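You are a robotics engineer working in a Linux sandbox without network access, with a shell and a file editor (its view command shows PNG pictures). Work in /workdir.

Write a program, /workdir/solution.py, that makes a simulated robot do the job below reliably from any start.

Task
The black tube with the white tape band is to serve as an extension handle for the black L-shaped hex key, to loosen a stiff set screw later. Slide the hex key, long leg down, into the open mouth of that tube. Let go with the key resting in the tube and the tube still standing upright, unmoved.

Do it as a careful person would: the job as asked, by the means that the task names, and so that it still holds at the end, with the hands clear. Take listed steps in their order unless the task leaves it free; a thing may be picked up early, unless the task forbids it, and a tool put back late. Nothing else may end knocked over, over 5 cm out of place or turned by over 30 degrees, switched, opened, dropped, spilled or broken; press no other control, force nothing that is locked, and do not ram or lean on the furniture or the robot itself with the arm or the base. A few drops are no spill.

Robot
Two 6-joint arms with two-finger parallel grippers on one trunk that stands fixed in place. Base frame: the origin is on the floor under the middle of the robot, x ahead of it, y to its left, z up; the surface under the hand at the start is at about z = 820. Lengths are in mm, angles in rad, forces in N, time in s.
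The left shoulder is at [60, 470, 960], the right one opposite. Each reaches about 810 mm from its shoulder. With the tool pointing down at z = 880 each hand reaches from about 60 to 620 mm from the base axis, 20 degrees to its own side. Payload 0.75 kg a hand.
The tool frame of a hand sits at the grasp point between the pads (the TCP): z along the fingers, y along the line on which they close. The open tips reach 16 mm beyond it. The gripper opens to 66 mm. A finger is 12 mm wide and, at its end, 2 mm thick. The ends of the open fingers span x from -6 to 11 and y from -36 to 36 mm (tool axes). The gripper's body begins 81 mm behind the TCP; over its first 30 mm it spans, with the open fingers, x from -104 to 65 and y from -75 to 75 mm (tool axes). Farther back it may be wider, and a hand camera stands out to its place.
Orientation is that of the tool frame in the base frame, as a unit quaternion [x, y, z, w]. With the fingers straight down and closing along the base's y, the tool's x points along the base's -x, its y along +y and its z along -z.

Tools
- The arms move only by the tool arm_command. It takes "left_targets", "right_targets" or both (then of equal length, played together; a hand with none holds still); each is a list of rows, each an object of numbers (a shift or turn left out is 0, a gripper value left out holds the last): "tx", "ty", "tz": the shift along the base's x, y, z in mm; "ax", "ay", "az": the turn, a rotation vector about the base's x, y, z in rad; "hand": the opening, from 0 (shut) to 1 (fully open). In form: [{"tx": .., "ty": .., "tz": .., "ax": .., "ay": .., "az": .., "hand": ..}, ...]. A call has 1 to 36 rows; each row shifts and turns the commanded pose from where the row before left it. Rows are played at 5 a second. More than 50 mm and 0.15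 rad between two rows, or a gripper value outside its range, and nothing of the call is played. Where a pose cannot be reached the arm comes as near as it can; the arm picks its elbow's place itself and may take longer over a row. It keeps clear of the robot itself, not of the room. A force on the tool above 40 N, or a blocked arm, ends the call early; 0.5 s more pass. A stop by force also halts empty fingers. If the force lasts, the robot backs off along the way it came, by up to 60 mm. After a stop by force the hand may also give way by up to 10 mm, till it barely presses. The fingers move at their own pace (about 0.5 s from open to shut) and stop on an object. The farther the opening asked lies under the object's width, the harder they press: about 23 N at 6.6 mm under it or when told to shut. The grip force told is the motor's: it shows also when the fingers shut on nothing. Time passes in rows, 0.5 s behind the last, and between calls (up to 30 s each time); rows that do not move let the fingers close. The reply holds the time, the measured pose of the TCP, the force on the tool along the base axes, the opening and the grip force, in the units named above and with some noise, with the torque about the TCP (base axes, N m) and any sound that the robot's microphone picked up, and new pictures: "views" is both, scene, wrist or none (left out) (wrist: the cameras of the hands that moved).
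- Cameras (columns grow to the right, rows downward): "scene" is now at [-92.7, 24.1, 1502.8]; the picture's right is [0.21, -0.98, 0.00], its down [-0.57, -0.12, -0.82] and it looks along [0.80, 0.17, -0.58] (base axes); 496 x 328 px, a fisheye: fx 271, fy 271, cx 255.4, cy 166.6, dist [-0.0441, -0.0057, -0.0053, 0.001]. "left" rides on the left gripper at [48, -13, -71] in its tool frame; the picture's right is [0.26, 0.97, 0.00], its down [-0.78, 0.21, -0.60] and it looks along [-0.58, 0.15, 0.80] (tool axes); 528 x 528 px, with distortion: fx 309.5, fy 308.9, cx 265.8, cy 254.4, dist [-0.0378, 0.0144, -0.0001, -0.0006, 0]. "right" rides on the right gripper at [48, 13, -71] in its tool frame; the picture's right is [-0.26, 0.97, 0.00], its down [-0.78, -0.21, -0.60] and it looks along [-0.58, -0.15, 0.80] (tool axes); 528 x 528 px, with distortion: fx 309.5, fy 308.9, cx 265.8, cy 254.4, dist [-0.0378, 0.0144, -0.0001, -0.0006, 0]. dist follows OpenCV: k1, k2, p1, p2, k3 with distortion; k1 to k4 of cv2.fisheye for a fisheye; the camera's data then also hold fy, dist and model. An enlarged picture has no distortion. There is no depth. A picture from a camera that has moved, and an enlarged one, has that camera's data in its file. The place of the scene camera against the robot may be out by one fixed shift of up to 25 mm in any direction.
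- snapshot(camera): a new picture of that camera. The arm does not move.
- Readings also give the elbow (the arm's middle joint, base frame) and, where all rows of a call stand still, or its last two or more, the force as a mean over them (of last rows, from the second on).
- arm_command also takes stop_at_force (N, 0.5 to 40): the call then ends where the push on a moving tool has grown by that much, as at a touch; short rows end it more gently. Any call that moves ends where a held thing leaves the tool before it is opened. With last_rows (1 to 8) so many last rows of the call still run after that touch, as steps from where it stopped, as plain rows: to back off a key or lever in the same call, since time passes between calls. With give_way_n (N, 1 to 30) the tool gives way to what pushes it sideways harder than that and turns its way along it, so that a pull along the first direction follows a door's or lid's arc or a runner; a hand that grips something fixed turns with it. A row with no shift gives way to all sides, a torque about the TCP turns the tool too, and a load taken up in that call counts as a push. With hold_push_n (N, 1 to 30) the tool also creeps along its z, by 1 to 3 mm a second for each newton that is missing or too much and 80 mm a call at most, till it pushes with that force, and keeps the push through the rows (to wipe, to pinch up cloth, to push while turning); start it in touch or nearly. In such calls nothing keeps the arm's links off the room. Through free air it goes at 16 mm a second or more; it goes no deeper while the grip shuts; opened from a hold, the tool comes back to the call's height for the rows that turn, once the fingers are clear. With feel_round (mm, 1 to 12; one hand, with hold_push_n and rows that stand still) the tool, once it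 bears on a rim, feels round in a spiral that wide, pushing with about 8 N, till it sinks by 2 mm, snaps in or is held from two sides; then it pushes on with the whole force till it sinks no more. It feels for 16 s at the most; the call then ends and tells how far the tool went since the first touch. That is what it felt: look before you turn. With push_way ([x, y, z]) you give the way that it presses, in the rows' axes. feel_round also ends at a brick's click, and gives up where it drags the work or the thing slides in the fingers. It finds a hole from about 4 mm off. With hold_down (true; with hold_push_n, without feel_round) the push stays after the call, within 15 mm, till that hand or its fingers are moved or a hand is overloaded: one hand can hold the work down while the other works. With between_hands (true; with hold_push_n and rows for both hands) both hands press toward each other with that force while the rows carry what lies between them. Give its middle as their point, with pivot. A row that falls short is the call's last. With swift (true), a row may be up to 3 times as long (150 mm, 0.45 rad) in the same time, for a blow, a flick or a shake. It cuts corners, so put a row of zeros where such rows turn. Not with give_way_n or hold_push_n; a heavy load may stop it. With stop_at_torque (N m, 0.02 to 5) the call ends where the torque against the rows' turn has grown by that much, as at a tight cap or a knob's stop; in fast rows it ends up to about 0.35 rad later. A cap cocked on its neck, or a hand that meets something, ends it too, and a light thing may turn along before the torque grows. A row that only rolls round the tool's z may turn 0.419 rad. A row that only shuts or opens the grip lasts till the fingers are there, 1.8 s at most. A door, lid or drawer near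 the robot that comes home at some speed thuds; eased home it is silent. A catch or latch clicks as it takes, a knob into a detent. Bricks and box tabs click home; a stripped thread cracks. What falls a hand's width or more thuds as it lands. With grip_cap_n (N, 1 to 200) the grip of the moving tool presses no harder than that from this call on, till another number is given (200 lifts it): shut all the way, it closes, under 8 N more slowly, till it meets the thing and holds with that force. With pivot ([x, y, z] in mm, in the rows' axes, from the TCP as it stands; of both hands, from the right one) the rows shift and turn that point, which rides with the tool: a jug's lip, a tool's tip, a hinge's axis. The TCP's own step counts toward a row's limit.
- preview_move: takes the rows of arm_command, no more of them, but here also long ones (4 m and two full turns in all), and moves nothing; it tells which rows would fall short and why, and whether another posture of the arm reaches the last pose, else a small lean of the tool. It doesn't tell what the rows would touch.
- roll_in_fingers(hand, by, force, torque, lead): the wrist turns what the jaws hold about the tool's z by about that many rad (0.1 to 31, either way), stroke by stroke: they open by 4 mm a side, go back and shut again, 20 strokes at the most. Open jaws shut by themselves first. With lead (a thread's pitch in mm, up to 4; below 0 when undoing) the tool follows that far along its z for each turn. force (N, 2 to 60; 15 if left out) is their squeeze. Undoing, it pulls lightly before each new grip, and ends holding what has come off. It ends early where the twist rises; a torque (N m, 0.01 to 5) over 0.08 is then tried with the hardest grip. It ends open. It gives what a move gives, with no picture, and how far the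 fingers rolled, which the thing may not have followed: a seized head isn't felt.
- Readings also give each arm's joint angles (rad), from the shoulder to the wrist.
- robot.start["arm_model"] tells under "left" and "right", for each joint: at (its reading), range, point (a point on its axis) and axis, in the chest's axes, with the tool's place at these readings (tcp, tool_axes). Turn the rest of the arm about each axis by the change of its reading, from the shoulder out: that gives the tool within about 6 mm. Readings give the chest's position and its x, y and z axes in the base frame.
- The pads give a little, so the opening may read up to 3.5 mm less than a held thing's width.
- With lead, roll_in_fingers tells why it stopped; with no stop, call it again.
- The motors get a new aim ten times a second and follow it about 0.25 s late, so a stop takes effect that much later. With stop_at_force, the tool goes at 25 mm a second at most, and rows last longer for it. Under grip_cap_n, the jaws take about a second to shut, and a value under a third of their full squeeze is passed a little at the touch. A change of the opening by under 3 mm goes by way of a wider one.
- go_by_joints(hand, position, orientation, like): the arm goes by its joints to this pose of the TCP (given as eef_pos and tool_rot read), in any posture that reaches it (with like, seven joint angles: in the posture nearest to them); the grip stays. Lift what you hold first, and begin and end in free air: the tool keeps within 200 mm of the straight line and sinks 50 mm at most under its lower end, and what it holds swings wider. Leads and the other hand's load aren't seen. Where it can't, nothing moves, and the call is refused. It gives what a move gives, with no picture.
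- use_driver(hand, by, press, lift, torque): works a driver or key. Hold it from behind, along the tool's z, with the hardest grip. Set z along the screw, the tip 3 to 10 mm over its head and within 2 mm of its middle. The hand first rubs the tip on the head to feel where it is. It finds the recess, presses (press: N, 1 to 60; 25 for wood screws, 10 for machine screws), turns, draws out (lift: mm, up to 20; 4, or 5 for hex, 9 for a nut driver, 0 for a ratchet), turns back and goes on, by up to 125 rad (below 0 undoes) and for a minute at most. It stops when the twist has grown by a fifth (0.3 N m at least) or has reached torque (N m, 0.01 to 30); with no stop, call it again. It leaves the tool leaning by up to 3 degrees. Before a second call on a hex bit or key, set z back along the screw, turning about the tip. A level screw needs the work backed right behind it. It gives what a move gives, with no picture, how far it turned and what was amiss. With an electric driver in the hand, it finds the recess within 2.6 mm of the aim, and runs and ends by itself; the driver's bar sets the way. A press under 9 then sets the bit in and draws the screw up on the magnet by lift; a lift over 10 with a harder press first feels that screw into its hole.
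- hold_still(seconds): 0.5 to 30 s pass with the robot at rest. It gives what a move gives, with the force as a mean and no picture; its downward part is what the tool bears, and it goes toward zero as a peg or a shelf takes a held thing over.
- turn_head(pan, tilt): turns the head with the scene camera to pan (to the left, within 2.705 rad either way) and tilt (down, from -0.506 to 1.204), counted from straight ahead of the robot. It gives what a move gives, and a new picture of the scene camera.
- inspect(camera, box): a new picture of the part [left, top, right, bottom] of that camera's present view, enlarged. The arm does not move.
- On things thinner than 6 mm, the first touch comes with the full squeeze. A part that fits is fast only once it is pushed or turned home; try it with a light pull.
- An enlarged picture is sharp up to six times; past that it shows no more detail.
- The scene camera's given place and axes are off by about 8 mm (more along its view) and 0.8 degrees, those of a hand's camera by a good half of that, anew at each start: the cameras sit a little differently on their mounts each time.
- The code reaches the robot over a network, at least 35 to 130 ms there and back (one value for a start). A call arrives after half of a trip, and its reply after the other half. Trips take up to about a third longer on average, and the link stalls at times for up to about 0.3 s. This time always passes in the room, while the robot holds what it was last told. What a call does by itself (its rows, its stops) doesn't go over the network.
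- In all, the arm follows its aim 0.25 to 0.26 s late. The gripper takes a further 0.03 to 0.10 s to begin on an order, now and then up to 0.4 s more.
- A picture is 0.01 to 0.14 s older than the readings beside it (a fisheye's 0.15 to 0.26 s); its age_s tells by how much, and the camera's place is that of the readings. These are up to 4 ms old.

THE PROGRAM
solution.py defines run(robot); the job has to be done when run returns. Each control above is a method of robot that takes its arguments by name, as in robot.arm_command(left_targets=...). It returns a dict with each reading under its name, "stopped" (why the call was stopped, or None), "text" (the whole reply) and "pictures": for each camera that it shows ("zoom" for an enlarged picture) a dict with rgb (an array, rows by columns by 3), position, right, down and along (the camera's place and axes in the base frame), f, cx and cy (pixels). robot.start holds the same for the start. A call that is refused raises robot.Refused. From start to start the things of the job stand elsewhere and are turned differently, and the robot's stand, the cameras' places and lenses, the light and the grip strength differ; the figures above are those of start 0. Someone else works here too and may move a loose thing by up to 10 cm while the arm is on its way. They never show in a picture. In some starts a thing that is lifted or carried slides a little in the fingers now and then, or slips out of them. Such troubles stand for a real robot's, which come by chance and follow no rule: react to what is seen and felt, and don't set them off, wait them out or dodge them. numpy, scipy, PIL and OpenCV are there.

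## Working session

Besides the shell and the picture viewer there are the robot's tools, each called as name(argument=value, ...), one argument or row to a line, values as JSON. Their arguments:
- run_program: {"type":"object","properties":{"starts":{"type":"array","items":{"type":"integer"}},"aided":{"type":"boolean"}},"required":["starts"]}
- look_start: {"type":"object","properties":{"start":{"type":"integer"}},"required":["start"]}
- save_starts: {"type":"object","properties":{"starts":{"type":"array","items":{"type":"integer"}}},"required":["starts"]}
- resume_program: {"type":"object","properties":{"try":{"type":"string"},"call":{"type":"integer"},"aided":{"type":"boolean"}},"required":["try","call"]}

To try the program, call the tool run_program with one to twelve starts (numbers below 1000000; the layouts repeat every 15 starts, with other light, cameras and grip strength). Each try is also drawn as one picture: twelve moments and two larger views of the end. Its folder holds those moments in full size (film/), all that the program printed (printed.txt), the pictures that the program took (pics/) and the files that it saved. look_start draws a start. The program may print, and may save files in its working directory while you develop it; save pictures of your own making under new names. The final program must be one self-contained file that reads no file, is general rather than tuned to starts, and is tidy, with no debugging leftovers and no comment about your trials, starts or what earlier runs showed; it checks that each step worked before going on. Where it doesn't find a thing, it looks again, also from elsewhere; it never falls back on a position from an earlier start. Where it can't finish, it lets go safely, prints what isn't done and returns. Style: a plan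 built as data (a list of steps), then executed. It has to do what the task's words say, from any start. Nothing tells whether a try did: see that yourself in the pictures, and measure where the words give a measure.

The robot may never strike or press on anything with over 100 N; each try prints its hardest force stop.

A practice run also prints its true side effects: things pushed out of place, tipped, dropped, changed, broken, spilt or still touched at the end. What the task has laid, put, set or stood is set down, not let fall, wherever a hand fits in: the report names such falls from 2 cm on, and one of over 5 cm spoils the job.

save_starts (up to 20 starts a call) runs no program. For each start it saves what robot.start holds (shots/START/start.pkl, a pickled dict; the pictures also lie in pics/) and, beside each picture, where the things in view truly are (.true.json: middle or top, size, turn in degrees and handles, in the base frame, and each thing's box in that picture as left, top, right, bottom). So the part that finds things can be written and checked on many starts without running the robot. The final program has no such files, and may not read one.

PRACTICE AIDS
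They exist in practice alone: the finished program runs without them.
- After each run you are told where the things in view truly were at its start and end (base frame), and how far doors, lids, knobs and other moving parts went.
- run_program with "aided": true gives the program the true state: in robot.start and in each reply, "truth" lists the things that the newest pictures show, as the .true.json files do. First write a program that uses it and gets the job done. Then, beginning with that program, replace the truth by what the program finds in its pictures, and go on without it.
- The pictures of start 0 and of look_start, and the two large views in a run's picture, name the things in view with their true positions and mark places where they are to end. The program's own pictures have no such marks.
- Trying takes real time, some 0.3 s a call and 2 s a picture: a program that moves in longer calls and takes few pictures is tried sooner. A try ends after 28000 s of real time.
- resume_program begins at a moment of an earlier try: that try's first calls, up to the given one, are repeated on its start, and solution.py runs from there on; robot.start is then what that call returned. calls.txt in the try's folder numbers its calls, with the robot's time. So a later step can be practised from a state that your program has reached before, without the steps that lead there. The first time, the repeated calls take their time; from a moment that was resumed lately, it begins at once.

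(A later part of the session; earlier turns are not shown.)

View /workdir/tmp/m.png

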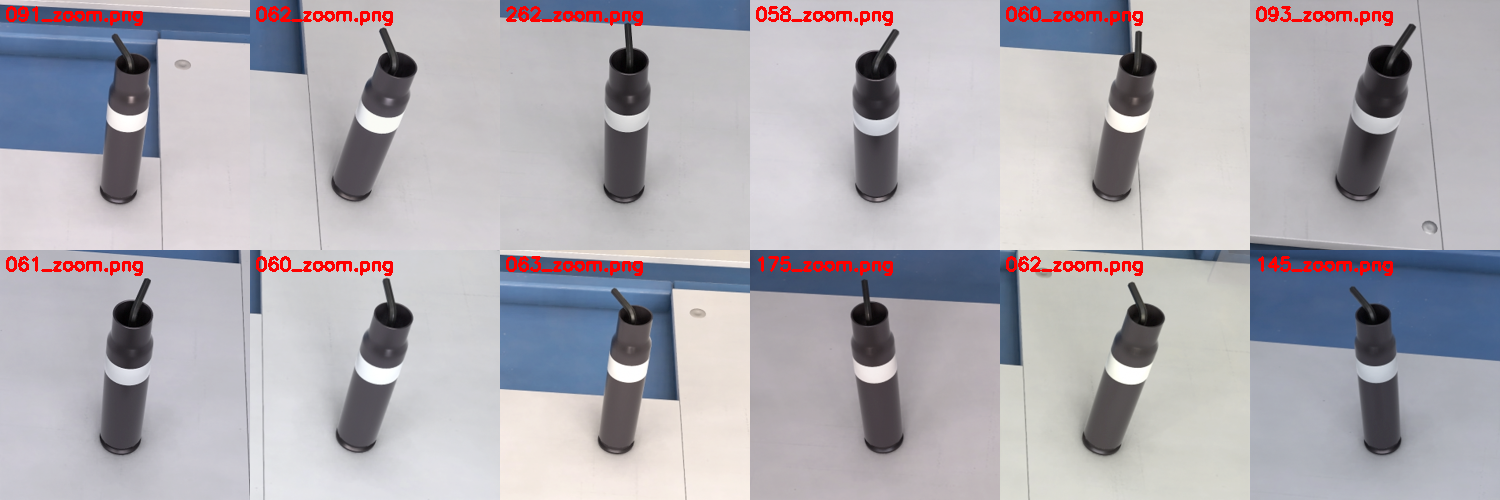

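run_program(
  starts=[68,69,70,71,72,73,74,80,81,82,83,84],
)

```text
start 68: the program ran to its end; ended at 148 s after 99 calls; force stops 0; side effects: none; picture: runs/032_start68/film.png
truly, at the start (base frame, mm): hex key middle [514.0, 182.0, 822.0], turned 173.0 degrees; short tube top [322.0, -21.0, 831.0], turned 92.0 degrees; white-taped tube middle [322.0, -21.0, 896.0], turned 92.0 degrees
truly, at the end (base frame, mm): hex key middle [340.0, -31.0, 931.0], turned 150.0 degrees; short tube top [322.0, -21.0, 831.0], turned 92.0 degrees; gauge plunger middle [550.0, -500.0, 1096.0], slid to -0.0 (shut 0.0, open 45.0); red cap middle [311.0, 629.0, 830.0], turned -90.0 degrees; red cap middle [358.0, 655.0, 830.0], turned -90.0 degrees; red cap middle [311.0, 675.0, 830.0], turned -90.0 degrees; cap tray middle [335.0, 675.0, 829.0], turned -90.0 degrees; red cap middle [358.0, 701.0, 830.0], turned -90.0 degrees; red cap middle [311.0, 721.0, 830.0], turned -90.0 degrees; red cap middle [561.0, -642.0, 987.0], turned -90.0 degrees; check scale middle [335.0, -730.0, 829.0], turned -90.0 degrees; capped black tube middle [561.0, -642.0, 908.0], turned -90.0 degrees; red cap middle [561.0, -704.0, 987.0], turned -20.0 degrees; rubber stamp middle [440.0, 772.0, 859.0], turned -90.0 degrees; emergency stop button middle [607.0, 640.0, 905.0], slid to 0.0 (shut 0.0, open 8.0); capped black tube middle [561.0, -704.0, 908.0], turned -20.0 degrees
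truly, parts that move: emergency stop button slides from 0 (shut) to 8 (open) mm: 0 at the start, 0 to 0 on the way, 0 at the end; gauge plunger slides from 0 (shut) to 45 (open) mm: -0 at the start, -0 to -0 on the way, -0 at the end; reset button slides from 0 (shut) to 4 (open) mm: -0 at the start, -0 to -0 on the way, -0 at the end
Setback at 'take the key': stopped in row 7 (left hand): the held thing left the tool; the commanded pose is now the measured one.
Setback at 'turn the key upright': stopped in row 17 (left hand): the held thing left the tool; the commanded pose is now the measured one.
Done: the key hangs in the upright tube.

start 69: the program ran to its end; ended at 121 s after 77 calls; force stops 0; side effects: none; picture: runs/032_start69/film.png
truly, at the start (base frame, mm): hex key middle [546.0, 147.0, 822.0], turned -9.0 degrees; short tube top [433.0, 5.0, 831.0], turned 49.0 degrees; white-taped tube middle [433.0, 5.0, 896.0], turned 49.0 degrees
truly, at the end (base frame, mm): hex key middle [452.0, 10.0, 931.0], turned -168.0 degrees; short tube top [433.0, 5.0, 831.0], turned 49.0 degrees; gauge plunger middle [600.0, -450.0, 1096.0], slid to -0.0 (shut 0.0, open 45.0); red cap middle [361.0, 679.0, 830.0], turned -90.0 degrees; check scale middle [385.0, -680.0, 829.0], turned -90.0 degrees; red cap middle [361.0, 725.0, 830.0], turned -90.0 degrees; check scale tare button middle [299.0, -735.0, 839.0], slid to -0.0 (shut 0.0, open 2.0); red cap middle [408.0, 705.0, 830.0], turned -90.0 degrees; cap tray middle [385.0, 725.0, 829.0], turned -90.0 degrees; red cap middle [611.0, -592.0, 987.0], turned -90.0 degrees; red cap middle [408.0, 751.0, 830.0], turned -90.0 degrees; red cap middle [361.0, 771.0, 830.0], turned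 -90.0 degrees; red cap middle [611.0, -654.0, 987.0], turned -20.0 degrees; capped black tube middle [611.0, -592.0, 908.0], turned -90.0 degrees
truly, parts that move: gauge plunger slides from 0 (shut) to 45 (open) mm: -0 at the start, -0 to -0 on the way, -0 at the end; check scale tare button slides from 0 (shut) to 2 (open) mm: -0 at the start, -0 to -0 on the way, -0 at the end
Done: the key hangs in the upright tube.

start 70: the program ran to its end; ended at 82 s after 50 calls; force stops 0; side effects: none; picture: runs/032_start70/film.png
truly, at the start (base frame, mm): hex key middle [404.0, 237.0, 822.0], turned 43.0 degrees; short tube top [436.0, -158.0, 831.0], turned 151.0 degrees; white-taped tube middle [436.0, -158.0, 896.0], turned 151.0 degrees
truly, at the end (base frame, mm): hex key middle [456.0, -156.0, 931.0], turned -178.0 degrees; short tube top [436.0, -158.0, 831.0], turned 151.0 degrees; gauge plunger middle [550.0, -500.0, 1096.0], slid to -0.0 (shut 0.0, open 45.0); red cap middle [311.0, 629.0, 830.0], turned -90.0 degrees; red cap middle [358.0, 655.0, 830.0], turned -90.0 degrees; red cap middle [311.0, 675.0, 830.0], turned -90.0 degrees; cap tray middle [335.0, 675.0, 829.0], turned -90.0 degrees; red cap middle [358.0, 701.0, 830.0], turned -90.0 degrees; red cap middle [311.0, 721.0, 830.0], turned -90.0 degrees; red cap middle [561.0, -642.0, 987.0], turned -90.0 degrees; check scale middle [335.0, -730.0, 829.0], turned -90.0 degrees; white-taped tube middle [436.0, -158.0, 896.0], turned 151.0 degrees; capped black tube middle [561.0, -642.0, 908.0], turned -90.0 degrees; red cap middle [561.0, -704.0, 987.0], turned -20.0 degrees; emergency stop button middle [607.0, 640.0, 905.0], slid to 0.0 (shut 0.0,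 open 8.0); rubber stamp middle [440.0, 772.0, 859.0], turned -90.0 degrees
truly, parts that move: reset button slides from 0 (shut) to 4 (open) mm: -0 at the start, -0 to -0 on the way, -0 at the end; emergency stop button slides from 0 (shut) to 8 (open) mm: 0 at the start, 0 to 0 on the way, 0 at the end; gauge plunger slides from 0 (shut) to 45 (open) mm: -0 at the start, -0 to -0 on the way, -0 at the end
Done: the key hangs in the upright tube.

start 71: the program ran to its end; ended at 86 s after 50 calls; force stops 0; side effects: none; picture: runs/032_start71/film.png
truly, at the start (base frame, mm): hex key middle [318.0, 104.0, 822.0], turned 74.0 degrees; short tube top [506.0, -20.0, 831.0], turned 172.0 degrees; white-taped tube middle [506.0, -20.0, 896.0], turned 172.0 degrees; gauge plunger middle [550.0, -450.0, 1096.0], slid to -0.0 (shut 0.0, open 45.0)
truly, at the end (base frame, mm): hex key middle [523.0, -10.0, 931.0], turned -149.0 degrees; short tube top [506.0, -20.0, 831.0], turned 172.0 degrees; gauge plunger middle [550.0, -450.0, 1096.0], slid to -0.0 (shut 0.0, open 45.0); red cap middle [311.0, 679.0, 830.0], turned -90.0 degrees; red cap middle [561.0, -592.0, 987.0], turned -90.0 degrees; check scale middle [335.0, -680.0, 829.0], turned -90.0 degrees; red cap middle [358.0, 705.0, 830.0], turned -90.0 degrees; red cap middle [311.0, 725.0, 830.0], turned -90.0 degrees; check scale tare button middle [249.0, -735.0, 839.0], slid to -0.0 (shut 0.0, open 2.0); red cap middle [561.0, -654.0, 987.0], turned -20.0 degrees; cap tray middle [335.0, 725.0, 829.0], turned -90.0 degrees; capped black tube middle [561.0, -592.0, 908.0], turned -90.0 degrees; red cap middle [358.0, 751.0, 830.0], turned -90.0 degrees; red cap middle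 [311.0, 771.0, 830.0], turned -90.0 degrees; capped black tube middle [561.0, -654.0, 908.0], turned -20.0 degrees; red cap middle [561.0, -716.0, 987.0], turned 50.0 degrees
truly, parts that move: gauge plunger slides from 0 (shut) to 45 (open) mm: -0 at the start, -0 to -0 on the way, -0 at the end; check scale tare button slides from 0 (shut) to 2 (open) mm: -0 at the start, -0 to -0 on the way, -0 at the end
Done: the key hangs in the upright tube.

start 72: the program ran to its end; ended at 86 s after 52 calls; force stops 0; side effects: none; picture: runs/032_start72/film.png
truly, at the start (base frame, mm): hex key middle [468.0, 58.0, 822.0], turned 62.0 degrees; short tube top [420.0, -191.0, 831.0], turned 67.0 degrees; white-taped tube middle [420.0, -191.0, 896.0], turned 67.0 degrees; gauge plunger middle [550.0, -550.0, 1096.0], slid to -0.0 (shut 0.0, open 45.0)
truly, at the end (base frame, mm): hex key middle [439.0, -186.0, 931.0], turned -171.0 degrees; short tube top [420.0, -191.0, 831.0], turned 67.0 degrees; red cap middle [311.0, 579.0, 830.0], turned -90.0 degrees; gauge plunger middle [550.0, -550.0, 1096.0], slid to -0.0 (shut 0.0, open 45.0); red cap middle [311.0, 625.0, 830.0], turned -90.0 degrees; red cap middle [358.0, 605.0, 830.0], turned -90.0 degrees; cap tray middle [335.0, 625.0, 829.0], turned -90.0 degrees; red cap middle [358.0, 651.0, 830.0], turned -90.0 degrees; red cap middle [311.0, 671.0, 830.0], turned -90.0 degrees; white-taped tube middle [420.0, -191.0, 896.0], turned 67.0 degrees; red cap middle [561.0, -692.0, 987.0], turned -90.0 degrees; rubber stamp middle [440.0, 722.0, 859.0], turned -90.0 degrees; check scale middle [335.0, -780.0, 829.0], turned -90.0 degrees; emergency stop button middle [607.0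, 590.0, 905.0], slid to 0.0 (shut 0.0, open 8.0); capped black tube middle [561.0, -692.0, 908.0], turned -90.0 degrees; red cap middle [561.0, -754.0, 987.0], turned -20.0 degrees
truly, parts that move: gauge plunger slides from 0 (shut) to 45 (open) mm: -0 at the start, -0 to -0 on the way, -0 at the end; emergency stop button slides from 0 (shut) to 8 (open) mm: 0 at the start, 0 to 0 on the way, 0 at the end
Done: the key hangs in the upright tube.

start 73: the program ran to its end; ended at 122 s after 68 calls; force stops 0; side effects: none; picture: runs/032_start73/film.png
truly, at the start (base frame, mm): hex key middle [478.0, 53.0, 822.0], turned 95.0 degrees; short tube top [397.0, 33.0, 831.0], turned -169.0 degrees; white-taped tube middle [397.0, 33.0, 896.0], turned -169.0 degrees; red cap middle [361.0, 629.0, 830.0], turned -90.0 degrees
truly, at the end (base frame, mm): hex key middle [417.0, 36.0, 931.0], turned -174.0 degrees; short tube top [397.0, 33.0, 831.0], turned -169.0 degrees; red cap middle [361.0, 629.0, 830.0], turned -90.0 degrees; red cap middle [361.0, 675.0, 830.0], turned -90.0 degrees; gauge plunger middle [600.0, -500.0, 1096.0], slid to -0.0 (shut 0.0, open 45.0); red cap middle [408.0, 655.0, 830.0], turned -90.0 degrees; cap tray middle [385.0, 675.0, 829.0], turned -90.0 degrees; red cap middle [361.0, 721.0, 830.0], turned -90.0 degrees; red cap middle [408.0, 701.0, 830.0], turned -90.0 degrees; check scale middle [385.0, -730.0, 829.0], turned -90.0 degrees; red cap middle [611.0, -642.0, 987.0], turned -90.0 degrees; check scale tare button middle [299.0, -785.0, 839.0], slid to -0.0 (shut 0.0, open 2.0); capped black tube middle [611.0, -642.0, 908.0], turned -90.0 degrees; red cap middle [611.0, -704.0, 987.0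], turned -20.0 degrees
truly, parts that move: gauge plunger slides from 0 (shut) to 45 (open) mm: -0 at the start, -0 to -0 on the way, -0 at the end; reset button slides from 0 (shut) to 4 (open) mm: -0 at the start, -0 to -0 on the way, -0 at the end; check scale tare button slides from 0 (shut) to 2 (open) mm: -0 at the start, -0 to -0 on the way, -0 at the end
Setback at 'close in on the key': the key has been moved.
Done: the key hangs in the upright tube.

start 74: the program ran to its end; ended at 6 s after 3 calls; force stops 0; side effects: none; picture: runs/032_start74/film.png
truly, at the start (base frame, mm): hex key middle [283.0, 220.0, 822.0], turned -51.0 degrees; short tube top [312.0, 61.0, 831.0], turned -128.0 degrees; gauge plunger middle [550.0, -450.0, 1096.0], slid to -0.0 (shut 0.0, open 45.0); red cap middle [561.0, -592.0, 987.0], turned -90.0 degrees; capped black tube middle [561.0, -592.0, 908.0], turned -90.0 degrees; capped black tube middle [561.0, -654.0, 908.0], turned -20.0 degrees; red cap middle [561.0, -716.0, 987.0], turned 50.0 degrees; check scale middle [335.0, -680.0, 829.0], turned -90.0 degrees; green tube rack middle [530.0, -685.0, 850.0], turned -90.0 degrees; capped black tube middle [561.0, -716.0, 908.0], turned 50.0 degrees; outfeed guard middle [702.0, -503.0, 1151.0], slid to 0.0 (shut 0.0, open 380.0); white-taped tube middle [312.0, 61.0, 896.0], turned -128.0 degrees; jar lid middle [570.0, -860.0, 944.0], turned -90.0 degrees
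truly, at the end (base frame, mm): hex key middle [283.0, 220.0, 822.0], turned -51.0 degrees; short tube top [312.0, 61.0, 831.0], turned -128.0 degrees; gauge plunger middle [550.0, -450.0, 1096.0], slid to -0.0 (shut 0.0, open 45.0); red cap middle [561.0, -592.0, 987.0], turned -90.0 degrees; capped black tube middle [561.0, -592.0, 908.0], turned -90.0 degrees; capped black tube middle [561.0, -654.0, 908.0], turned -20.0 degrees; red cap middle [561.0, -716.0, 987.0], turned 50.0 degrees; check scale middle [335.0, -680.0, 829.0], turned -90.0 degrees; green tube rack middle [530.0, -685.0, 850.0], turned -90.0 degrees; capped black tube middle [561.0, -716.0, 908.0], turned 50.0 degrees; outfeed guard middle [702.0, -503.0, 1151.0], slid to 0.0 (shut 0.0, open 380.0); red cap middle [311.0, 679.0, 830.0], turned -90.0 degrees; red cap middle [358.0, 705.0, 830.0], turned -90.0 degrees; red cap middle [311.0, 725.0, 830.0], turned -90.0 degrees; cap tray middle [335.0, 725.0, 829.0], turned -90.0 degrees; red cap middle [358.0, 751.0, 830.0], turned -90.0 degrees
truly, parts that move: gauge plunger slides from 0 (shut) to 45 (open) mm: -0 at the start, -0 to -0 on the way, -0 at the end; outfeed guard slides from 0 (shut) to 380 (open) mm: 0 at the start, 0 to 0 on the way, 0 at the end
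Setback at 'free the hands': no clear way was found.
Setback at 'free the hands': no clear way was found.
Setback at 'free the hands': no clear way was found.
Setback at 'free the hands': no clear way was found.
Setback at 'free the hands': no clear way was found.
Not done: the key is not known to rest in the tube; gave up at 'free the hands'.

start 80: the program ran to its end; ended at 167 s after 122 calls; force stops 0; side effects: none; picture: runs/032_start80/film.png
truly, at the start (base frame, mm): hex key middle [447.0, 214.0, 822.0], turned -161.0 degrees; short tube top [418.0, 129.0, 831.0], turned 77.0 degrees; white-taped tube middle [418.0, 129.0, 896.0], turned 77.0 degrees
truly, at the end (base frame, mm): hex key middle [437.0, 134.0, 931.0], turned -167.0 degrees; short tube top [418.0, 129.0, 831.0], turned 77.0 degrees; red cap middle [361.0, 679.0, 830.0], turned -90.0 degrees; gauge plunger middle [600.0, -450.0, 1096.0], slid to -0.0 (shut 0.0, open 45.0); check scale middle [385.0, -680.0, 829.0], turned -90.0 degrees; red cap middle [361.0, 725.0, 830.0], turned -90.0 degrees; red cap middle [408.0, 705.0, 830.0], turned -90.0 degrees; check scale tare button middle [299.0, -735.0, 839.0], slid to -0.0 (shut 0.0, open 2.0); cap tray middle [385.0, 725.0, 829.0], turned -90.0 degrees; red cap middle [611.0, -592.0, 987.0], turned -90.0 degrees; white-taped tube middle [418.0, 129.0, 896.0], turned 77.0 degrees; red cap middle [408.0, 751.0, 830.0], turned -90.0 degrees; red cap middle [361.0, 771.0, 830.0], turned -90.0 degrees; red cap middle [611.0, -654.0, 987.0], turned -20.0 degrees; capped black tube middle [611.0, -592.0, 908.0], turned -90.0 degrees
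truly, parts that move: reset button slides from 0 (shut) to 4 (open) mm: -0 at the start, -0 to -0 on the way, -0 at the end; gauge plunger slides from 0 (shut) to 45 (open) mm: -0 at the start, -0 to -0 on the way, -0 at the end; emergency stop button slides from 0 (shut) to 8 (open) mm: 0 at the start, 0 to 0 on the way, 0 at the end; check scale tare button slides from 0 (shut) to 2 (open) mm: -0 at the start, -0 to -0 on the way, -0 at the end
Setback at 'close in on the key': the key has been moved.
Setback at 'turn the key upright': stopped in row 1 (left hand): the held thing left the tool; the commanded pose is now the measured one.
Done: the key hangs in the upright tube.

start 81: the program ran to its end; ended at 107 s after 40 calls; force stops 0; side effects: none; picture: runs/032_start81/film.png
truly, at the start (base frame, mm): hex key middle [294.0, 21.0, 822.0], turned 57.0 degrees; short tube top [465.0, -178.0, 831.0], turned 142.0 degrees; white-taped tube middle [465.0, -178.0, 896.0], turned 142.0 degrees; gauge plunger middle [550.0, -500.0, 1096.0], slid to -0.0 (shut 0.0, open 45.0)
truly, at the end (base frame, mm): hex key middle [294.0, 21.0, 822.0], turned 57.0 degrees; short tube top [465.0, -178.0, 831.0], turned 142.0 degrees; gauge plunger middle [550.0, -500.0, 1096.0], slid to -0.0 (shut 0.0, open 45.0); red cap middle [311.0, 629.0, 830.0], turned -90.0 degrees; red cap middle [358.0, 655.0, 830.0], turned -90.0 degrees; red cap middle [311.0, 675.0, 830.0], turned -90.0 degrees; cap tray middle [335.0, 675.0, 829.0], turned -90.0 degrees; red cap middle [561.0, -642.0, 987.0], turned -90.0 degrees; red cap middle [358.0, 701.0, 830.0], turned -90.0 degrees; check scale middle [335.0, -730.0, 829.0], turned -90.0 degrees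; red cap middle [311.0, 721.0, 830.0], turned -90.0 degrees; white-taped tube middle [465.0, -178.0, 896.0], turned 142.0 degrees; capped black tube middle [561.0, -642.0, 908.0], turned -90.0 degrees; red cap middle [561.0, -704.0, 987.0], turned -20.0 degrees; check scale tare button middle [249.0, -785.0, 839.0], slid to -0.0 (shut 0.0, open 2.0); capped black tube middle [561.0, -704.0, 908.0], turned -20.0 degrees
truly, parts that move: gauge plunger slides from 0 (shut) to 45 (open) mm: -0 at the start, -0 to -0 on the way, -0 at the end; emergency stop button slides from 0 (shut) to 8 (open) mm: 0 at the start, 0 to 0 on the way, 0 at the end; reset button slides from 0 (shut) to 4 (open) mm: -0 at the start, -0 to -0 on the way, -0 at the end; cycle button slides from 0 (shut) to 4 (open) mm: -0 at the start, -0 to -0 on the way, -0 at the end; fill button slides from 0 (shut) to 4 (open) mm: -0 at the start, -0 to -0 on the way, -0 at the end; check scale tare button slides from 0 (shut) to 2 (open) mm: -0 at the start, -0 to -0 on the way, -0 at the end
Setback at 'hover over the key': the tube is not where it stood.
Setback at 'hover over the key': the tube is not where it stood.
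Setback at 'hover over the key': the tube is not where it stood.
Setback at 'hover over the key': the tube is not where it stood.
Setback at 'hover over the key': the tube is not where it stood.
Not done: the key is not known to rest in the tube; gave up at 'hover over the key'.

start 82: the program ran to its end; ended at 170 s after 114 calls; force stops 0; side effects: none; picture: runs/032_start82/film.png
truly, at the start (base frame, mm): hex key middle [370.0, 143.0, 822.0], turned -3.0 degrees; short tube top [479.0, 132.0, 831.0], turned 6.0 degrees; white-taped tube middle [479.0, 132.0, 896.0], turned 6.0 degrees
truly, at the end (base frame, mm): hex key middle [493.0, 146.0, 931.0], turned -145.0 degrees; short tube top [479.0, 132.0, 831.0], turned 6.0 degrees; gauge plunger middle [600.0, -450.0, 1096.0], slid to -0.0 (shut 0.0, open 45.0); red cap middle [361.0, 679.0, 830.0], turned -90.0 degrees; check scale middle [385.0, -680.0, 829.0], turned -90.0 degrees; check scale tare button middle [299.0, -735.0, 839.0], slid to -0.0 (shut 0.0, open 2.0); red cap middle [361.0, 725.0, 830.0], turned -90.0 degrees; red cap middle [408.0, 705.0, 830.0], turned -90.0 degrees; cap tray middle [385.0, 725.0, 829.0], turned -90.0 degrees; red cap middle [611.0, -592.0, 987.0], turned -90.0 degrees; red cap middle [361.0, 771.0, 830.0], turned -90.0 degrees; red cap middle [408.0, 751.0, 830.0], turned -90.0 degrees; red cap middle [611.0, -654.0, 987.0], turned -20.0 degrees; capped black tube middle [611.0, -592.0, 908.0], turned -90.0 degrees; white-taped tube middle [479.0, 132.0, 896.0], turned 6.0 degrees
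truly, parts that move: gauge plunger slides from 0 (shut) to 45 (open) mm: -0 at the start, -0 to -0 on the way, -0 at the end; check scale tare button slides from 0 (shut) to 2 (open) mm: -0 at the start, -0 to -0 on the way, -0 at the end
Setback at 'shift the key if it lies awkwardly': the key is not in the fingers.
Setback at 'free the hands': stopped in row 1 (left hand): the held thing left the tool; the commanded pose is now the measured one.
Done: the key hangs in the upright tube.

start 83: the program ran to its end; ended at 76 s after 50 calls; force stops 0; side effects: none; picture: runs/032_start83/film.png
truly, at the start (base frame, mm): hex key middle [514.0, 182.0, 822.0], turned 173.0 degrees; short tube top [322.0, -21.0, 831.0], turned 92.0 degrees; white-taped tube middle [322.0, -21.0, 896.0], turned 92.0 degrees
truly, at the end (base frame, mm): hex key middle [340.0, -31.0, 931.0], turned 147.0 degrees; short tube top [322.0, -21.0, 831.0], turned 92.0 degrees; gauge plunger middle [550.0, -500.0, 1096.0], slid to -0.0 (shut 0.0, open 45.0); red cap middle [311.0, 629.0, 830.0], turned -90.0 degrees; red cap middle [358.0, 655.0, 830.0], turned -90.0 degrees; red cap middle [311.0, 675.0, 830.0], turned -90.0 degrees; cap tray middle [335.0, 675.0, 829.0], turned -90.0 degrees; red cap middle [358.0, 701.0, 830.0], turned -90.0 degrees; red cap middle [311.0, 721.0, 830.0], turned -90.0 degrees; red cap middle [561.0, -642.0, 987.0], turned -90.0 degrees; check scale middle [335.0, -730.0, 829.0], turned -90.0 degrees; capped black tube middle [561.0, -642.0, 908.0], turned -90.0 degrees; red cap middle [561.0, -704.0, 987.0], turned -20.0 degrees; rubber stamp middle [440.0, 772.0, 859.0], turned -90.0 degrees; emergency stop button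 middle [607.0, 640.0, 905.0], slid to 0.0 (shut 0.0, open 8.0); capped black tube middle [561.0, -704.0, 908.0], turned -20.0 degrees
truly, parts that move: emergency stop button slides from 0 (shut) to 8 (open) mm: 0 at the start, 0 to 0 on the way, 0 at the end; gauge plunger slides from 0 (shut) to 45 (open) mm: -0 at the start, -0 to -0 on the way, -0 at the end
Done: the key hangs in the upright tube.

start 84: the program ran to its end; ended at 337 s after 213 calls; force stops 0; side effects: none; picture: runs/032_start84/film.png
truly, at the start (base frame, mm): hex key middle [546.0, 147.0, 822.0], turned -9.0 degrees; short tube top [433.0, 5.0, 831.0], turned 49.0 degrees; white-taped tube middle [433.0, 5.0, 896.0], turned 49.0 degrees; gauge plunger middle [600.0, -450.0, 1096.0], slid to -0.0 (shut 0.0, open 45.0)
truly, at the end (base frame, mm): hex key middle [411.0, 8.0, 931.0], turned -13.0 degrees; short tube top [433.0, 5.0, 831.0], turned 49.0 degrees; gauge plunger middle [600.0, -450.0, 1096.0], slid to -0.0 (shut 0.0, open 45.0); red cap middle [361.0, 679.0, 830.0], turned -90.0 degrees; check scale middle [385.0, -680.0, 829.0], turned -90.0 degrees; check scale tare button middle [299.0, -735.0, 839.0], slid to -0.0 (shut 0.0, open 2.0); red cap middle [361.0, 725.0, 830.0], turned -90.0 degrees; red cap middle [408.0, 705.0, 830.0], turned -90.0 degrees; red cap middle [611.0, -592.0, 987.0], turned -90.0 degrees; cap tray middle [385.0, 725.0, 829.0], turned -90.0 degrees; red cap middle [408.0, 751.0, 830.0], turned -90.0 degrees; red cap middle [361.0, 771.0, 830.0], turned -90.0 degrees; red cap middle [611.0, -654.0, 987.0], turned -20.0 degrees; capped black tube middle [611.0, -592.0, 908.0], turned -90.0 degrees
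truly, parts that move: gauge plunger slides from 0 (shut) to 45 (open) mm: -0 at the start, -0 to -0 on the way, -0 at the end; check scale tare button slides from 0 (shut) to 2 (open) mm: -0 at the start, -0 to -0 on the way, -0 at the end
Setback at 'take the key': the fingers missed the key.
Setback at 'take the key': the key is not in the fingers.
Setback at 'free the hands': stopped in row 2 (left hand): the held thing left the tool; the commanded pose is now the measured one.
Setback at 'turn the key upright': stopped in row 36 (left hand): the held thing left the tool; the commanded pose is now the measured one.
Setback at 'slide the key in': the tube is not where it stood.
Done: the key hangs in the upright tube.
```

```bash
cd /workdir && wc -l src/* && cat src/5_steps.py
```

```text
  160 src/1_geometry.py
  319 src/2_vision.py
  225 src/3_arm.py
  248 src/4_plan.py
  424 src/5_steps.py
  112 src/dev.py
   43 src/t_flat.py
   21 src/t_head.py
   17 src/t_hyst.py
   25 src/t_move.py
   24 src/t_slip.py
 1618 total


# ---------------------------------------------------------------- the job

class Job:
    """The steps of the job, and what is known between them."""

    ANYWHERE = [40, 40, 1.5, 0.003, 0.003, 0.15]
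    AT_REST = [4, 4, 1.5, 0.08, 0.08, 0.2]
    CREEP = [0.15, 0.05, 0.1, 0.004, 0.004, 0.002]
    SLIDE = [2.0, 0.3, 0.8, 0.09, 0.09, 0.015]
    GUESSES = {"tube": tube_guesses, "key": key_guesses}
    LEAST_HITS = {"tube": 30, "key": 52}

    def __init__(self, robot):
        self.robot = robot
        self.arms = [Arm(robot, "left"), Arm(robot, "right")]
        self.head = View("head", robot.turn_head(pan=0.1, tilt=0.85)["pictures"]["scene"])
        self.belief = Belief(self.arms, self.head.camera[:3, 3])
        self.grasp = self.arm = self.heading = None
        self.attempt, self.was_over_mouth = 0, False

    @property
    def tube(self):
        return self.belief.values.get("tube")

    @property
    def key(self):
        return self.belief.values.get("key")

    @property
    def hold(self):
        return self.belief.values.get("hold")

    @property
    def planner(self):
        key_on_rim = self.was_over_mouth and self.hold is None and (self.key is None or rests_in(self.tube, self.key))
        return Planner(self.arms, self.tube, self.head.camera[:3, 3], key_on_rim)

    def believe(self, belief):
        self.belief = belief
        for arm in self.arms:
            arm.offset = belief.values[arm.hand]

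    # Looking

    def hand_view(self, arm):
        drift = 0.0015 + 0.008 * min(norm(arm.q - arm.last_seen), 1.2)
        self.belief, arm.last_seen = self.belief.loosened(arm.hand, drift), arm.q
        return arm.view(self.robot.snapshot(camera=arm.hand)["pictures"][arm.hand])

    def head_view(self, points, border=0):
        """An enlarged picture from the head that takes in these points."""
        pixels = self.head.within(inv(self.belief.where("head"))).project(points)
        size = np.array(self.head.grey.shape[::-1])
        box = np.r_[(pixels.min(0) - border).clip(0, size - 20), (pixels.max(0) + border).clip(20, size)]
        return View("head", self.robot.inspect(camera="scene", box=box.astype(int).tolist())["pictures"]["zoom"])

    def square_view(self, centre, half):
        """A view from the head of a square on the bench and of what stands on it."""
        return self.head_view(np.r_[centre[:2], BENCH] + grid([-half, half], [-half, half], [0, 0.6 * TUBE_HEIGHT]))

    def tube_view(self):
        return self.head_view(place(self.tube, TUBE_BODY), 12)

    def adopt(self, trials, least_hits, least_share=0.6):
        """Believes the best of several fits if it is convincing."""
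        dbg('adopt', trials, least_hits)
        good = [(belief, fit) for belief, fit in trials if convincing(fit, least_hits, least_share)]
        if good:
            self.believe(max(good, key=lambda trial: trial[1].score)[0])
        return bool(good)

    def track(self, view, thing, drift=0.3):
        """Measures a thing on the bench anew; False if it is not seen where it was."""
        belief = self.belief.loosened(thing, [drift, drift, 0, 0, 0, drift / 100])
        return self.adopt([belief.seeing(view, thing)], 16)

    def spot(self, view, thing, centre, half):
        """Searches a square on the bench for a thing."""
        trials = [self.belief.placing(thing, guess, self.ANYWHERE).seeing(view, thing)
                  for guess in self.GUESSES[thing](self.belief.uncluttered(view, thing), centre, half)]
        least_hits, grey = self.LEAST_HITS[thing], view.colourless()
        on_bench = [(belief, fit) for belief, fit in trials
                    if thing == "tube" or belief.seeing(grey, thing)[1].hits >= least_hits]
        return self.adopt(on_bench, least_hits, 0.75)

    def spot_key_in_tube(self, view):
        """Searches around the rim for the key's short leg, of which the head may see no more than the end."""
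        trials = [self.belief.placing("key", hanging(self.tube, self.heading + turn), self.AT_REST).seeing(view, "key")
                  for turn in AROUND]
        resting = [(belief, fit) for belief, fit in trials if rests_in(belief.where("tube"), belief.where("key"))]
        return self.adopt(resting, 6, 0.8) if view.eye == "head" else self.adopt(resting, 12, 0.6)

    def watch_tube(self, view):
        """Checks the tube's place in a view from the head; True if it had to be found elsewhere."""
        if self.track(view, "tube") or self.track(view, "tube", 5.0):
            return False
        if self.belief.seeing(view, "tube")[1].seen < 30:
            return False
        centre = self.tube[:3, 3]
        if not self.spot(self.square_view(centre, 150), "tube", centre, 150):
            raise Setback("the tube is not where it stood")
        return True

    def watch_hold(self, views):
        """Measures how the key sits in the fingers; returns how far its tip has moved there."""
        def trial(belief, penalty):
            fits = []
            for view in views:
                updated, fit = belief.seeing(view, "hold")
                belief = updated if convincing(fit, 8, 0.4) else belief
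                fits.append(fit)
            seen, hits, score = np.sum([(fit.seen, fit.hits, fit.score) for fit in fits], 0)
            return score - penalty, hits / seen if seen >= 25 else 1.0, belief

        before = self.hold
        trials = [trial(self.belief.loosened("hold", spread), penalty)
                  for spread, penalty in [(self.CREEP, 0), (self.SLIDE, 5)]]
        if max(share for _, share, _ in trials) < 0.75 and not self.key_at_tube():
            for roll, swing in grid([-0.5, -0.25, 0, 0.25, 0.5], [-0.3, 0, 0.3]):
                turned = nudged(before, np.array([0, 0, 0, roll, swing, 0]), PINCH)
                trials.append(trial(self.belief.placing("hold", turned, self.SLIDE), 12))
        _, share, belief = max(trials, key=lambda result: result[0])
        dbg('trials', trials)
        if share < 0.45:
            raise Setback("the key is not seen in the fingers")
        self.believe(belief)
        return norm(place(self.hold - before, LONG_LEG * X[None]))

    def expect_key(self):
        if not self.arm.holds_key:
            raise Setback("the key is not in the fingers")

    def key_at_tube(self):
        return self.planner.tube_gap(place(self.belief.where("hold"), KEY_SPINE)).min() < 5

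    def watch(self):
        """Measures tube and held key with two cameras; tells if either jumped and if the hand saw the tube."""
        self.expect_key()
        hand = self.hand_view(self.arm)
        key = place(self.belief.where("hold"), np.vstack(KEY_LEGS))
        head = self.head_view(np.vstack([place(self.tube, TUBE_BODY), key]), 10)
        tube_moved = self.watch_tube(head)
        tube_seen = self.track(hand, "tube", 0.0)
        slid = self.watch_hold([head, hand])
        dbg('watch', self, tube_seen, slid)
        return tube_moved or slid > 20, tube_seen

    def viewpoints(self):
        """Yields, for one viewpoint after another, a camera's views of squares on the bench."""
        for half, centres in [(230, grid([430], [190, -130])), (150, grid([330, 530], [350, 130, -90, -310]))]:
            yield [(self.square_view(centre, half), centre, half) for centre in centres]
        for arm, (x, y) in product(self.arms, [(340, 70), (450, 200), (330, 330)]):
            tool = pose([x, -arm.chain.side * y, 1050], np.pi * Y)
            self.park(but=arm)
            arm.go(self.planner.route(arm, [tool]))
            yield [(self.hand_view(arm), tool[:2, 3] + [70, 0], 220)]

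    def search(self):
        """Finds tube and key afresh; True if the key is in the tube."""
        self.believe(self.belief.forgetting("tube", "key"))
        for squares in self.viewpoints():
            for thing, (view, centre, half) in product(("tube", "key"), squares):
                if thing not in self.belief.values:
                    self.spot(view, thing, centre, half)
            if self.tube is None:
                continue
            if self.key is not None:
                return False
            if view.eye == "head":
                view = self.tube_view()
            if self.was_over_mouth and self.track(view, "tube") and self.spot_key_in_tube(view):
                return True
        raise Setback("the tube was not found" if self.tube is None else "the key was not found")

    # Moving

    def park(self, but=None):
        for arm in self.arms:
            if arm is but:
                continue
            if norm(difference(arm.tool, parking(arm))[0]) > 40:
                arm.go(self.planner.route(arm, [parking(arm)]))
            if not arm.anchored:
                arm.anchor()

    def lifted(self):
        """The tool's pose, straight above the present one, in which the held key is higher than the mouth."""
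        tip = place(self.belief.where("hold"), LONG_LEG * X[None])[0]
        return raised(self.arm.tool, max(self.tube[2, 3] + TUBE_HEIGHT + 28 - tip[2], 0))

    def draw_out(self):
        if self.key_at_tube():
            self.arm.glide(self.lifted())

    def back_off(self):
        """Draws the empty hand back and opens it."""
        tools = backed(self.arm.tool, np.array([60, 40, 20]))
        reached = tools[self.arm.chain.slack(self.arm.chain.solve(tools), 1) > -0.05]
        if len(reached):
            self.arm.glide(reached[0])
        self.believe(self.belief.forgetting("hold"))
        if self.arm.opening < 10:
            self.arm.grip(OPENING_TO_GRASP)

    def lay_down(self):
        """Lays the held key on the bench, if possible where it can be taken by its end."""
        arm, planner = self.arm, self.planner
        self.draw_out()
        path, hold = planner.way_to_rest(arm, [self.hold, self.grasp.hold])
        key = raised(arm.chain.tool(path[-1]) @ hold, -CARRY_HEIGHT)
        arm.go(path)
        with suppress(Setback):
            self.watch()
        self.expect_key()
        tool = key @ inv(self.hold)
        if planner.grasp_margin(arm, tool) < 10:
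            tool = key @ inv(hold)
        arm.glide(raised(tool, 8))
        arm.touch_down(tool)
        arm.ease()
        arm.grip(OPENING_TO_GRASP)
        self.believe(self.belief.placing("key", key, self.ANYWHERE))
        self.back_off()

    def steer(self, station, off_axis, off_height, via=()):
        """Brings the key to a station over the mouth, till the cameras confirm it there."""
        for _ in range(5):
            self.arm.glide(*via, tool_at(station, self.tube, self.heading, self.hold))
            via = ()
            if self.watch()[0]:
                raise Setback("the tube or the key has moved")
            ends = np.outer([0, LONG_LEG], X)
            errors = place(self.belief.where("hold") - hanging(self.tube, self.heading, station.height), ends)
            dbg('steer', self, station, errors)
            if norm(errors[:, :2], axis=1).max() < off_axis and abs(errors[0, 2]) < off_height:
                return
        raise Setback("the key does not line up with the tube")

    # Steps

    def free_hands(self):
        if self.hold is not None and self.arm.holds_key:
            self.lay_down()
        elif self.hold is not None:
            self.back_off()
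        self.park()

    def find_things(self):
        in_tube = self.search()
        dbg('found', self)
        return "move the hands clear" if in_tube else None

    def hover(self):
        self.attempt += 1
        for _ in range(5):
            self.grasp = self.planner.grasp(self.key, self.arm, self.attempt)
            arm, expected = self.grasp.arm, self.key
            self.park(but=arm)
            self.arm = arm
            tools = backed(self.key @ inv(self.grasp.hold), np.array([60, 85, 110, 140, 170]))
            arm.go(self.planner.route(arm, tools[arm.chain.slack(arm.chain.solve(tools), 1) > 0.02][-1:]))
            hand = self.hand_view(arm)
            self.watch_tube(self.tube_view())
            self.track(hand, "tube", 0.0)
            self.believe(self.belief.placing("key", self.key, self.ANYWHERE))
            from_head = self.spot(self.square_view(self.key[:3, 3], 170), "key", self.key[:3, 3], 170)
            from_hand = from_head and self.track(hand, "key") or self.spot(hand, "key", self.key[:3, 3], 150)
            dbg('hover', self, from_head, from_hand)
            if not (from_head or from_hand):
                raise Setback("the key is not where it was seen")
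            shift, turn = difference(expected, self.key)
            margin = self.planner.grasp_margin(arm, self.key @ inv(self.grasp.hold))
            if from_hand and norm(shift) < 45 and norm(turn) < 0.3 and margin > (14 if self.grasp.final else 4):
                return
        raise Setback("the hand did not get over the key")

    def close_in(self):
        arm, hold = self.arm, self.grasp.hold
        arm.go(self.planner.route(arm, [backed(self.key @ inv(hold), 60)], margin=15))
        arm.grip(OPENING_TO_GRASP)
        if self.watch_tube(self.tube_view()):
            raise Setback("the tube has been moved")
        for height, within in [(30, 4.0), (8, 1.5), (None, None)]:
            view = self.hand_view(arm)
            if not (self.track(view, "key") or self.track(view, "key", 4.0)):
                raise Setback("the key has been moved")
            if height:
                arm.settle(backed(self.key @ inv(hold), height), within)
        dbg('take', self)

    def take_key(self):
        arm, hold = self.arm, self.grasp.hold
        self.believe(self.belief.placing("hold", hold, [2, 0.3, 0.8, 0.03, 0.03, 0.015]).changed(holder=arm.hand))
        self.was_over_mouth = False
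        height = arm.touch_down(self.key @ inv(hold))
        dbg('touch', self, height)
        if height > 9:
            raise Setback("something stops the hand above the bench")
        arm.ease(press=1.5)
        arm.grip(0)
        if not arm.holds_key:
            arm.grip(OPENING_TO_GRASP)
            raise Setback("the fingers missed the key")
        arm.glide(backed(arm.tool, 10), raised(backed(arm.tool, 10), CARRY_HEIGHT - 10), step=8.0)
        self.believe(self.belief.forgetting("key"))
        self.watch()
        if self.grasp.final and place(self.hold, KEY_SPINE)[-1, 2] > FINGERTIP[2] - 0.8:
            raise Setback("the key sits too near the fingertips")
        self.attempt = 0

    def shift_key(self):
        if self.grasp.final:
            return None
        self.lay_down()
        return "hover over the key"

    def turn_upright(self):
        arm, planner = self.arm, self.planner
        heading = planner.entry(arm, self.hold)
        if heading is None:
            raise Setback("the key cannot be lowered into the tube as it is held")
        goal = tool_at(SIGHTINGS[0], self.tube, heading, self.hold)
        path = planner.first_route(arm, planner.upendings(arm, self.hold, goal), self.hold)
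        arm.go(planner.route(arm, [goal], self.hold) if path is None else path)
        self.watch()

    def hang_key(self):
        arm = self.arm
        self.expect_key()
        self.draw_out()
        for sighting in SIGHTINGS * 2:
            heading = self.planner.entry(arm, self.hold, sighting)
            if heading is not None:
                self.heading = heading
                arm.go(self.planner.route(arm, [tool_at(sighting, self.tube, heading, self.hold)], self.hold))
                jumped, tube_seen = self.watch()
                if tube_seen and not jumped:
                    return
        raise Setback("the key did not get beside the tube")

    def aim(self):
        self.expect_key()
        self.was_over_mouth = True
        self.steer(ABOVE_MOUTH, 3.5, 12.0, via=[self.lifted()])

    def slide_in(self):
        for station in DESCENT:
            self.steer(station, 5.5, 15.0)
        self.steer(ON_RIM, 5.5, 5.0)

    def let_go(self):
        self.arm.grip(OPENING_TO_RELEASE)
        if self.arm.opening < OPENING_TO_GRASP:
            raise Setback("the fingers did not open")
        self.back_off()

    def see_key_rest(self):
        for view in (self.tube_view(), self.hand_view(self.arm)):
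            self.track(view, "tube")
            if self.spot_key_in_tube(view):
                return
        raise Setback("the key is not seen in the tube")

    def check(self):
        before, view = self.tube, self.tube_view()
        if not self.track(view, "tube", 5.0):
            raise Setback("the tube is not where it stood")
        dbg('moved', before, self.tube)
        if norm(difference(before, self.tube)[0]) > 6:
            print("The tube is not seen just where it stood when the key went in.")
        centre, hidden = self.tube[:3, 3], self.belief.seeing(view, "key")[1].seen < 12
        if hidden and self.spot(self.square_view(centre, 200), "key", centre, 200):
            raise Setback("the key lies on the bench")
        if not hidden and not self.spot_key_in_tube(view):
            raise Setback("the key is no longer seen in the tube")
        dbg('end', self)


Step = namedtuple("Step", "name action retry_from tries")

PLAN = [
    Step("free the hands", Job.free_hands, "free the hands", 5),
    Step("find the tube and the key", Job.find_things, "free the hands", 3),
    Step("hover over the key", Job.hover, "free the hands", 5),
    Step("close in on the key", Job.close_in, "hover over the key", 6),
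    Step("take the key", Job.take_key, "free the hands", 12),
    Step("shift the key if it lies awkwardly", Job.shift_key, "free the hands", 12),
    Step("turn the key upright", Job.turn_upright, "free the hands", 25),
    Step("hang the key beside the tube", Job.hang_key, "free the hands", 8),
    Step("aim at the mouth", Job.aim, "hang the key beside the tube", 6),
    Step("slide the key in", Job.slide_in, "aim at the mouth", 6),
    Step("let go", Job.let_go, "free the hands", 3),
    Step("see that the key stays", Job.see_key_rest, "free the hands", 4),
    Step("move the hands clear", Job.free_hands, "move the hands clear", 5),
    Step("check the result", Job.check, "free the hands", 4),
]
MOST_STEPS = 250


def run(robot):
    job, names = Job(robot), [step.name for step in PLAN]
    index, failures = 0, Counter()
    for _ in range(MOST_STEPS):
        step = PLAN[index]
        dbg('step', step.name)
        try:
            next_name, failures[step.name] = step.action(job), 0
        except (Setback, robot.Refused) as trouble:
            print(f"Setback at '{step.name}': {trouble}.")
            next_name = step.retry_from
            failures[step.name] += 1
        index = names.index(next_name) if next_name else index + 1
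        if index == len(PLAN):
            print("Done: the key hangs in the upright tube.")
            return
        if failures[step.name] >= step.tries:
            break
    for _ in range(PLAN[0].tries):
        with suppress(Setback, robot.Refused):
            job.free_hands()
            break
    print(f"Not done: the key is not known to rest in the tube; gave up at '{step.name}'.")
```

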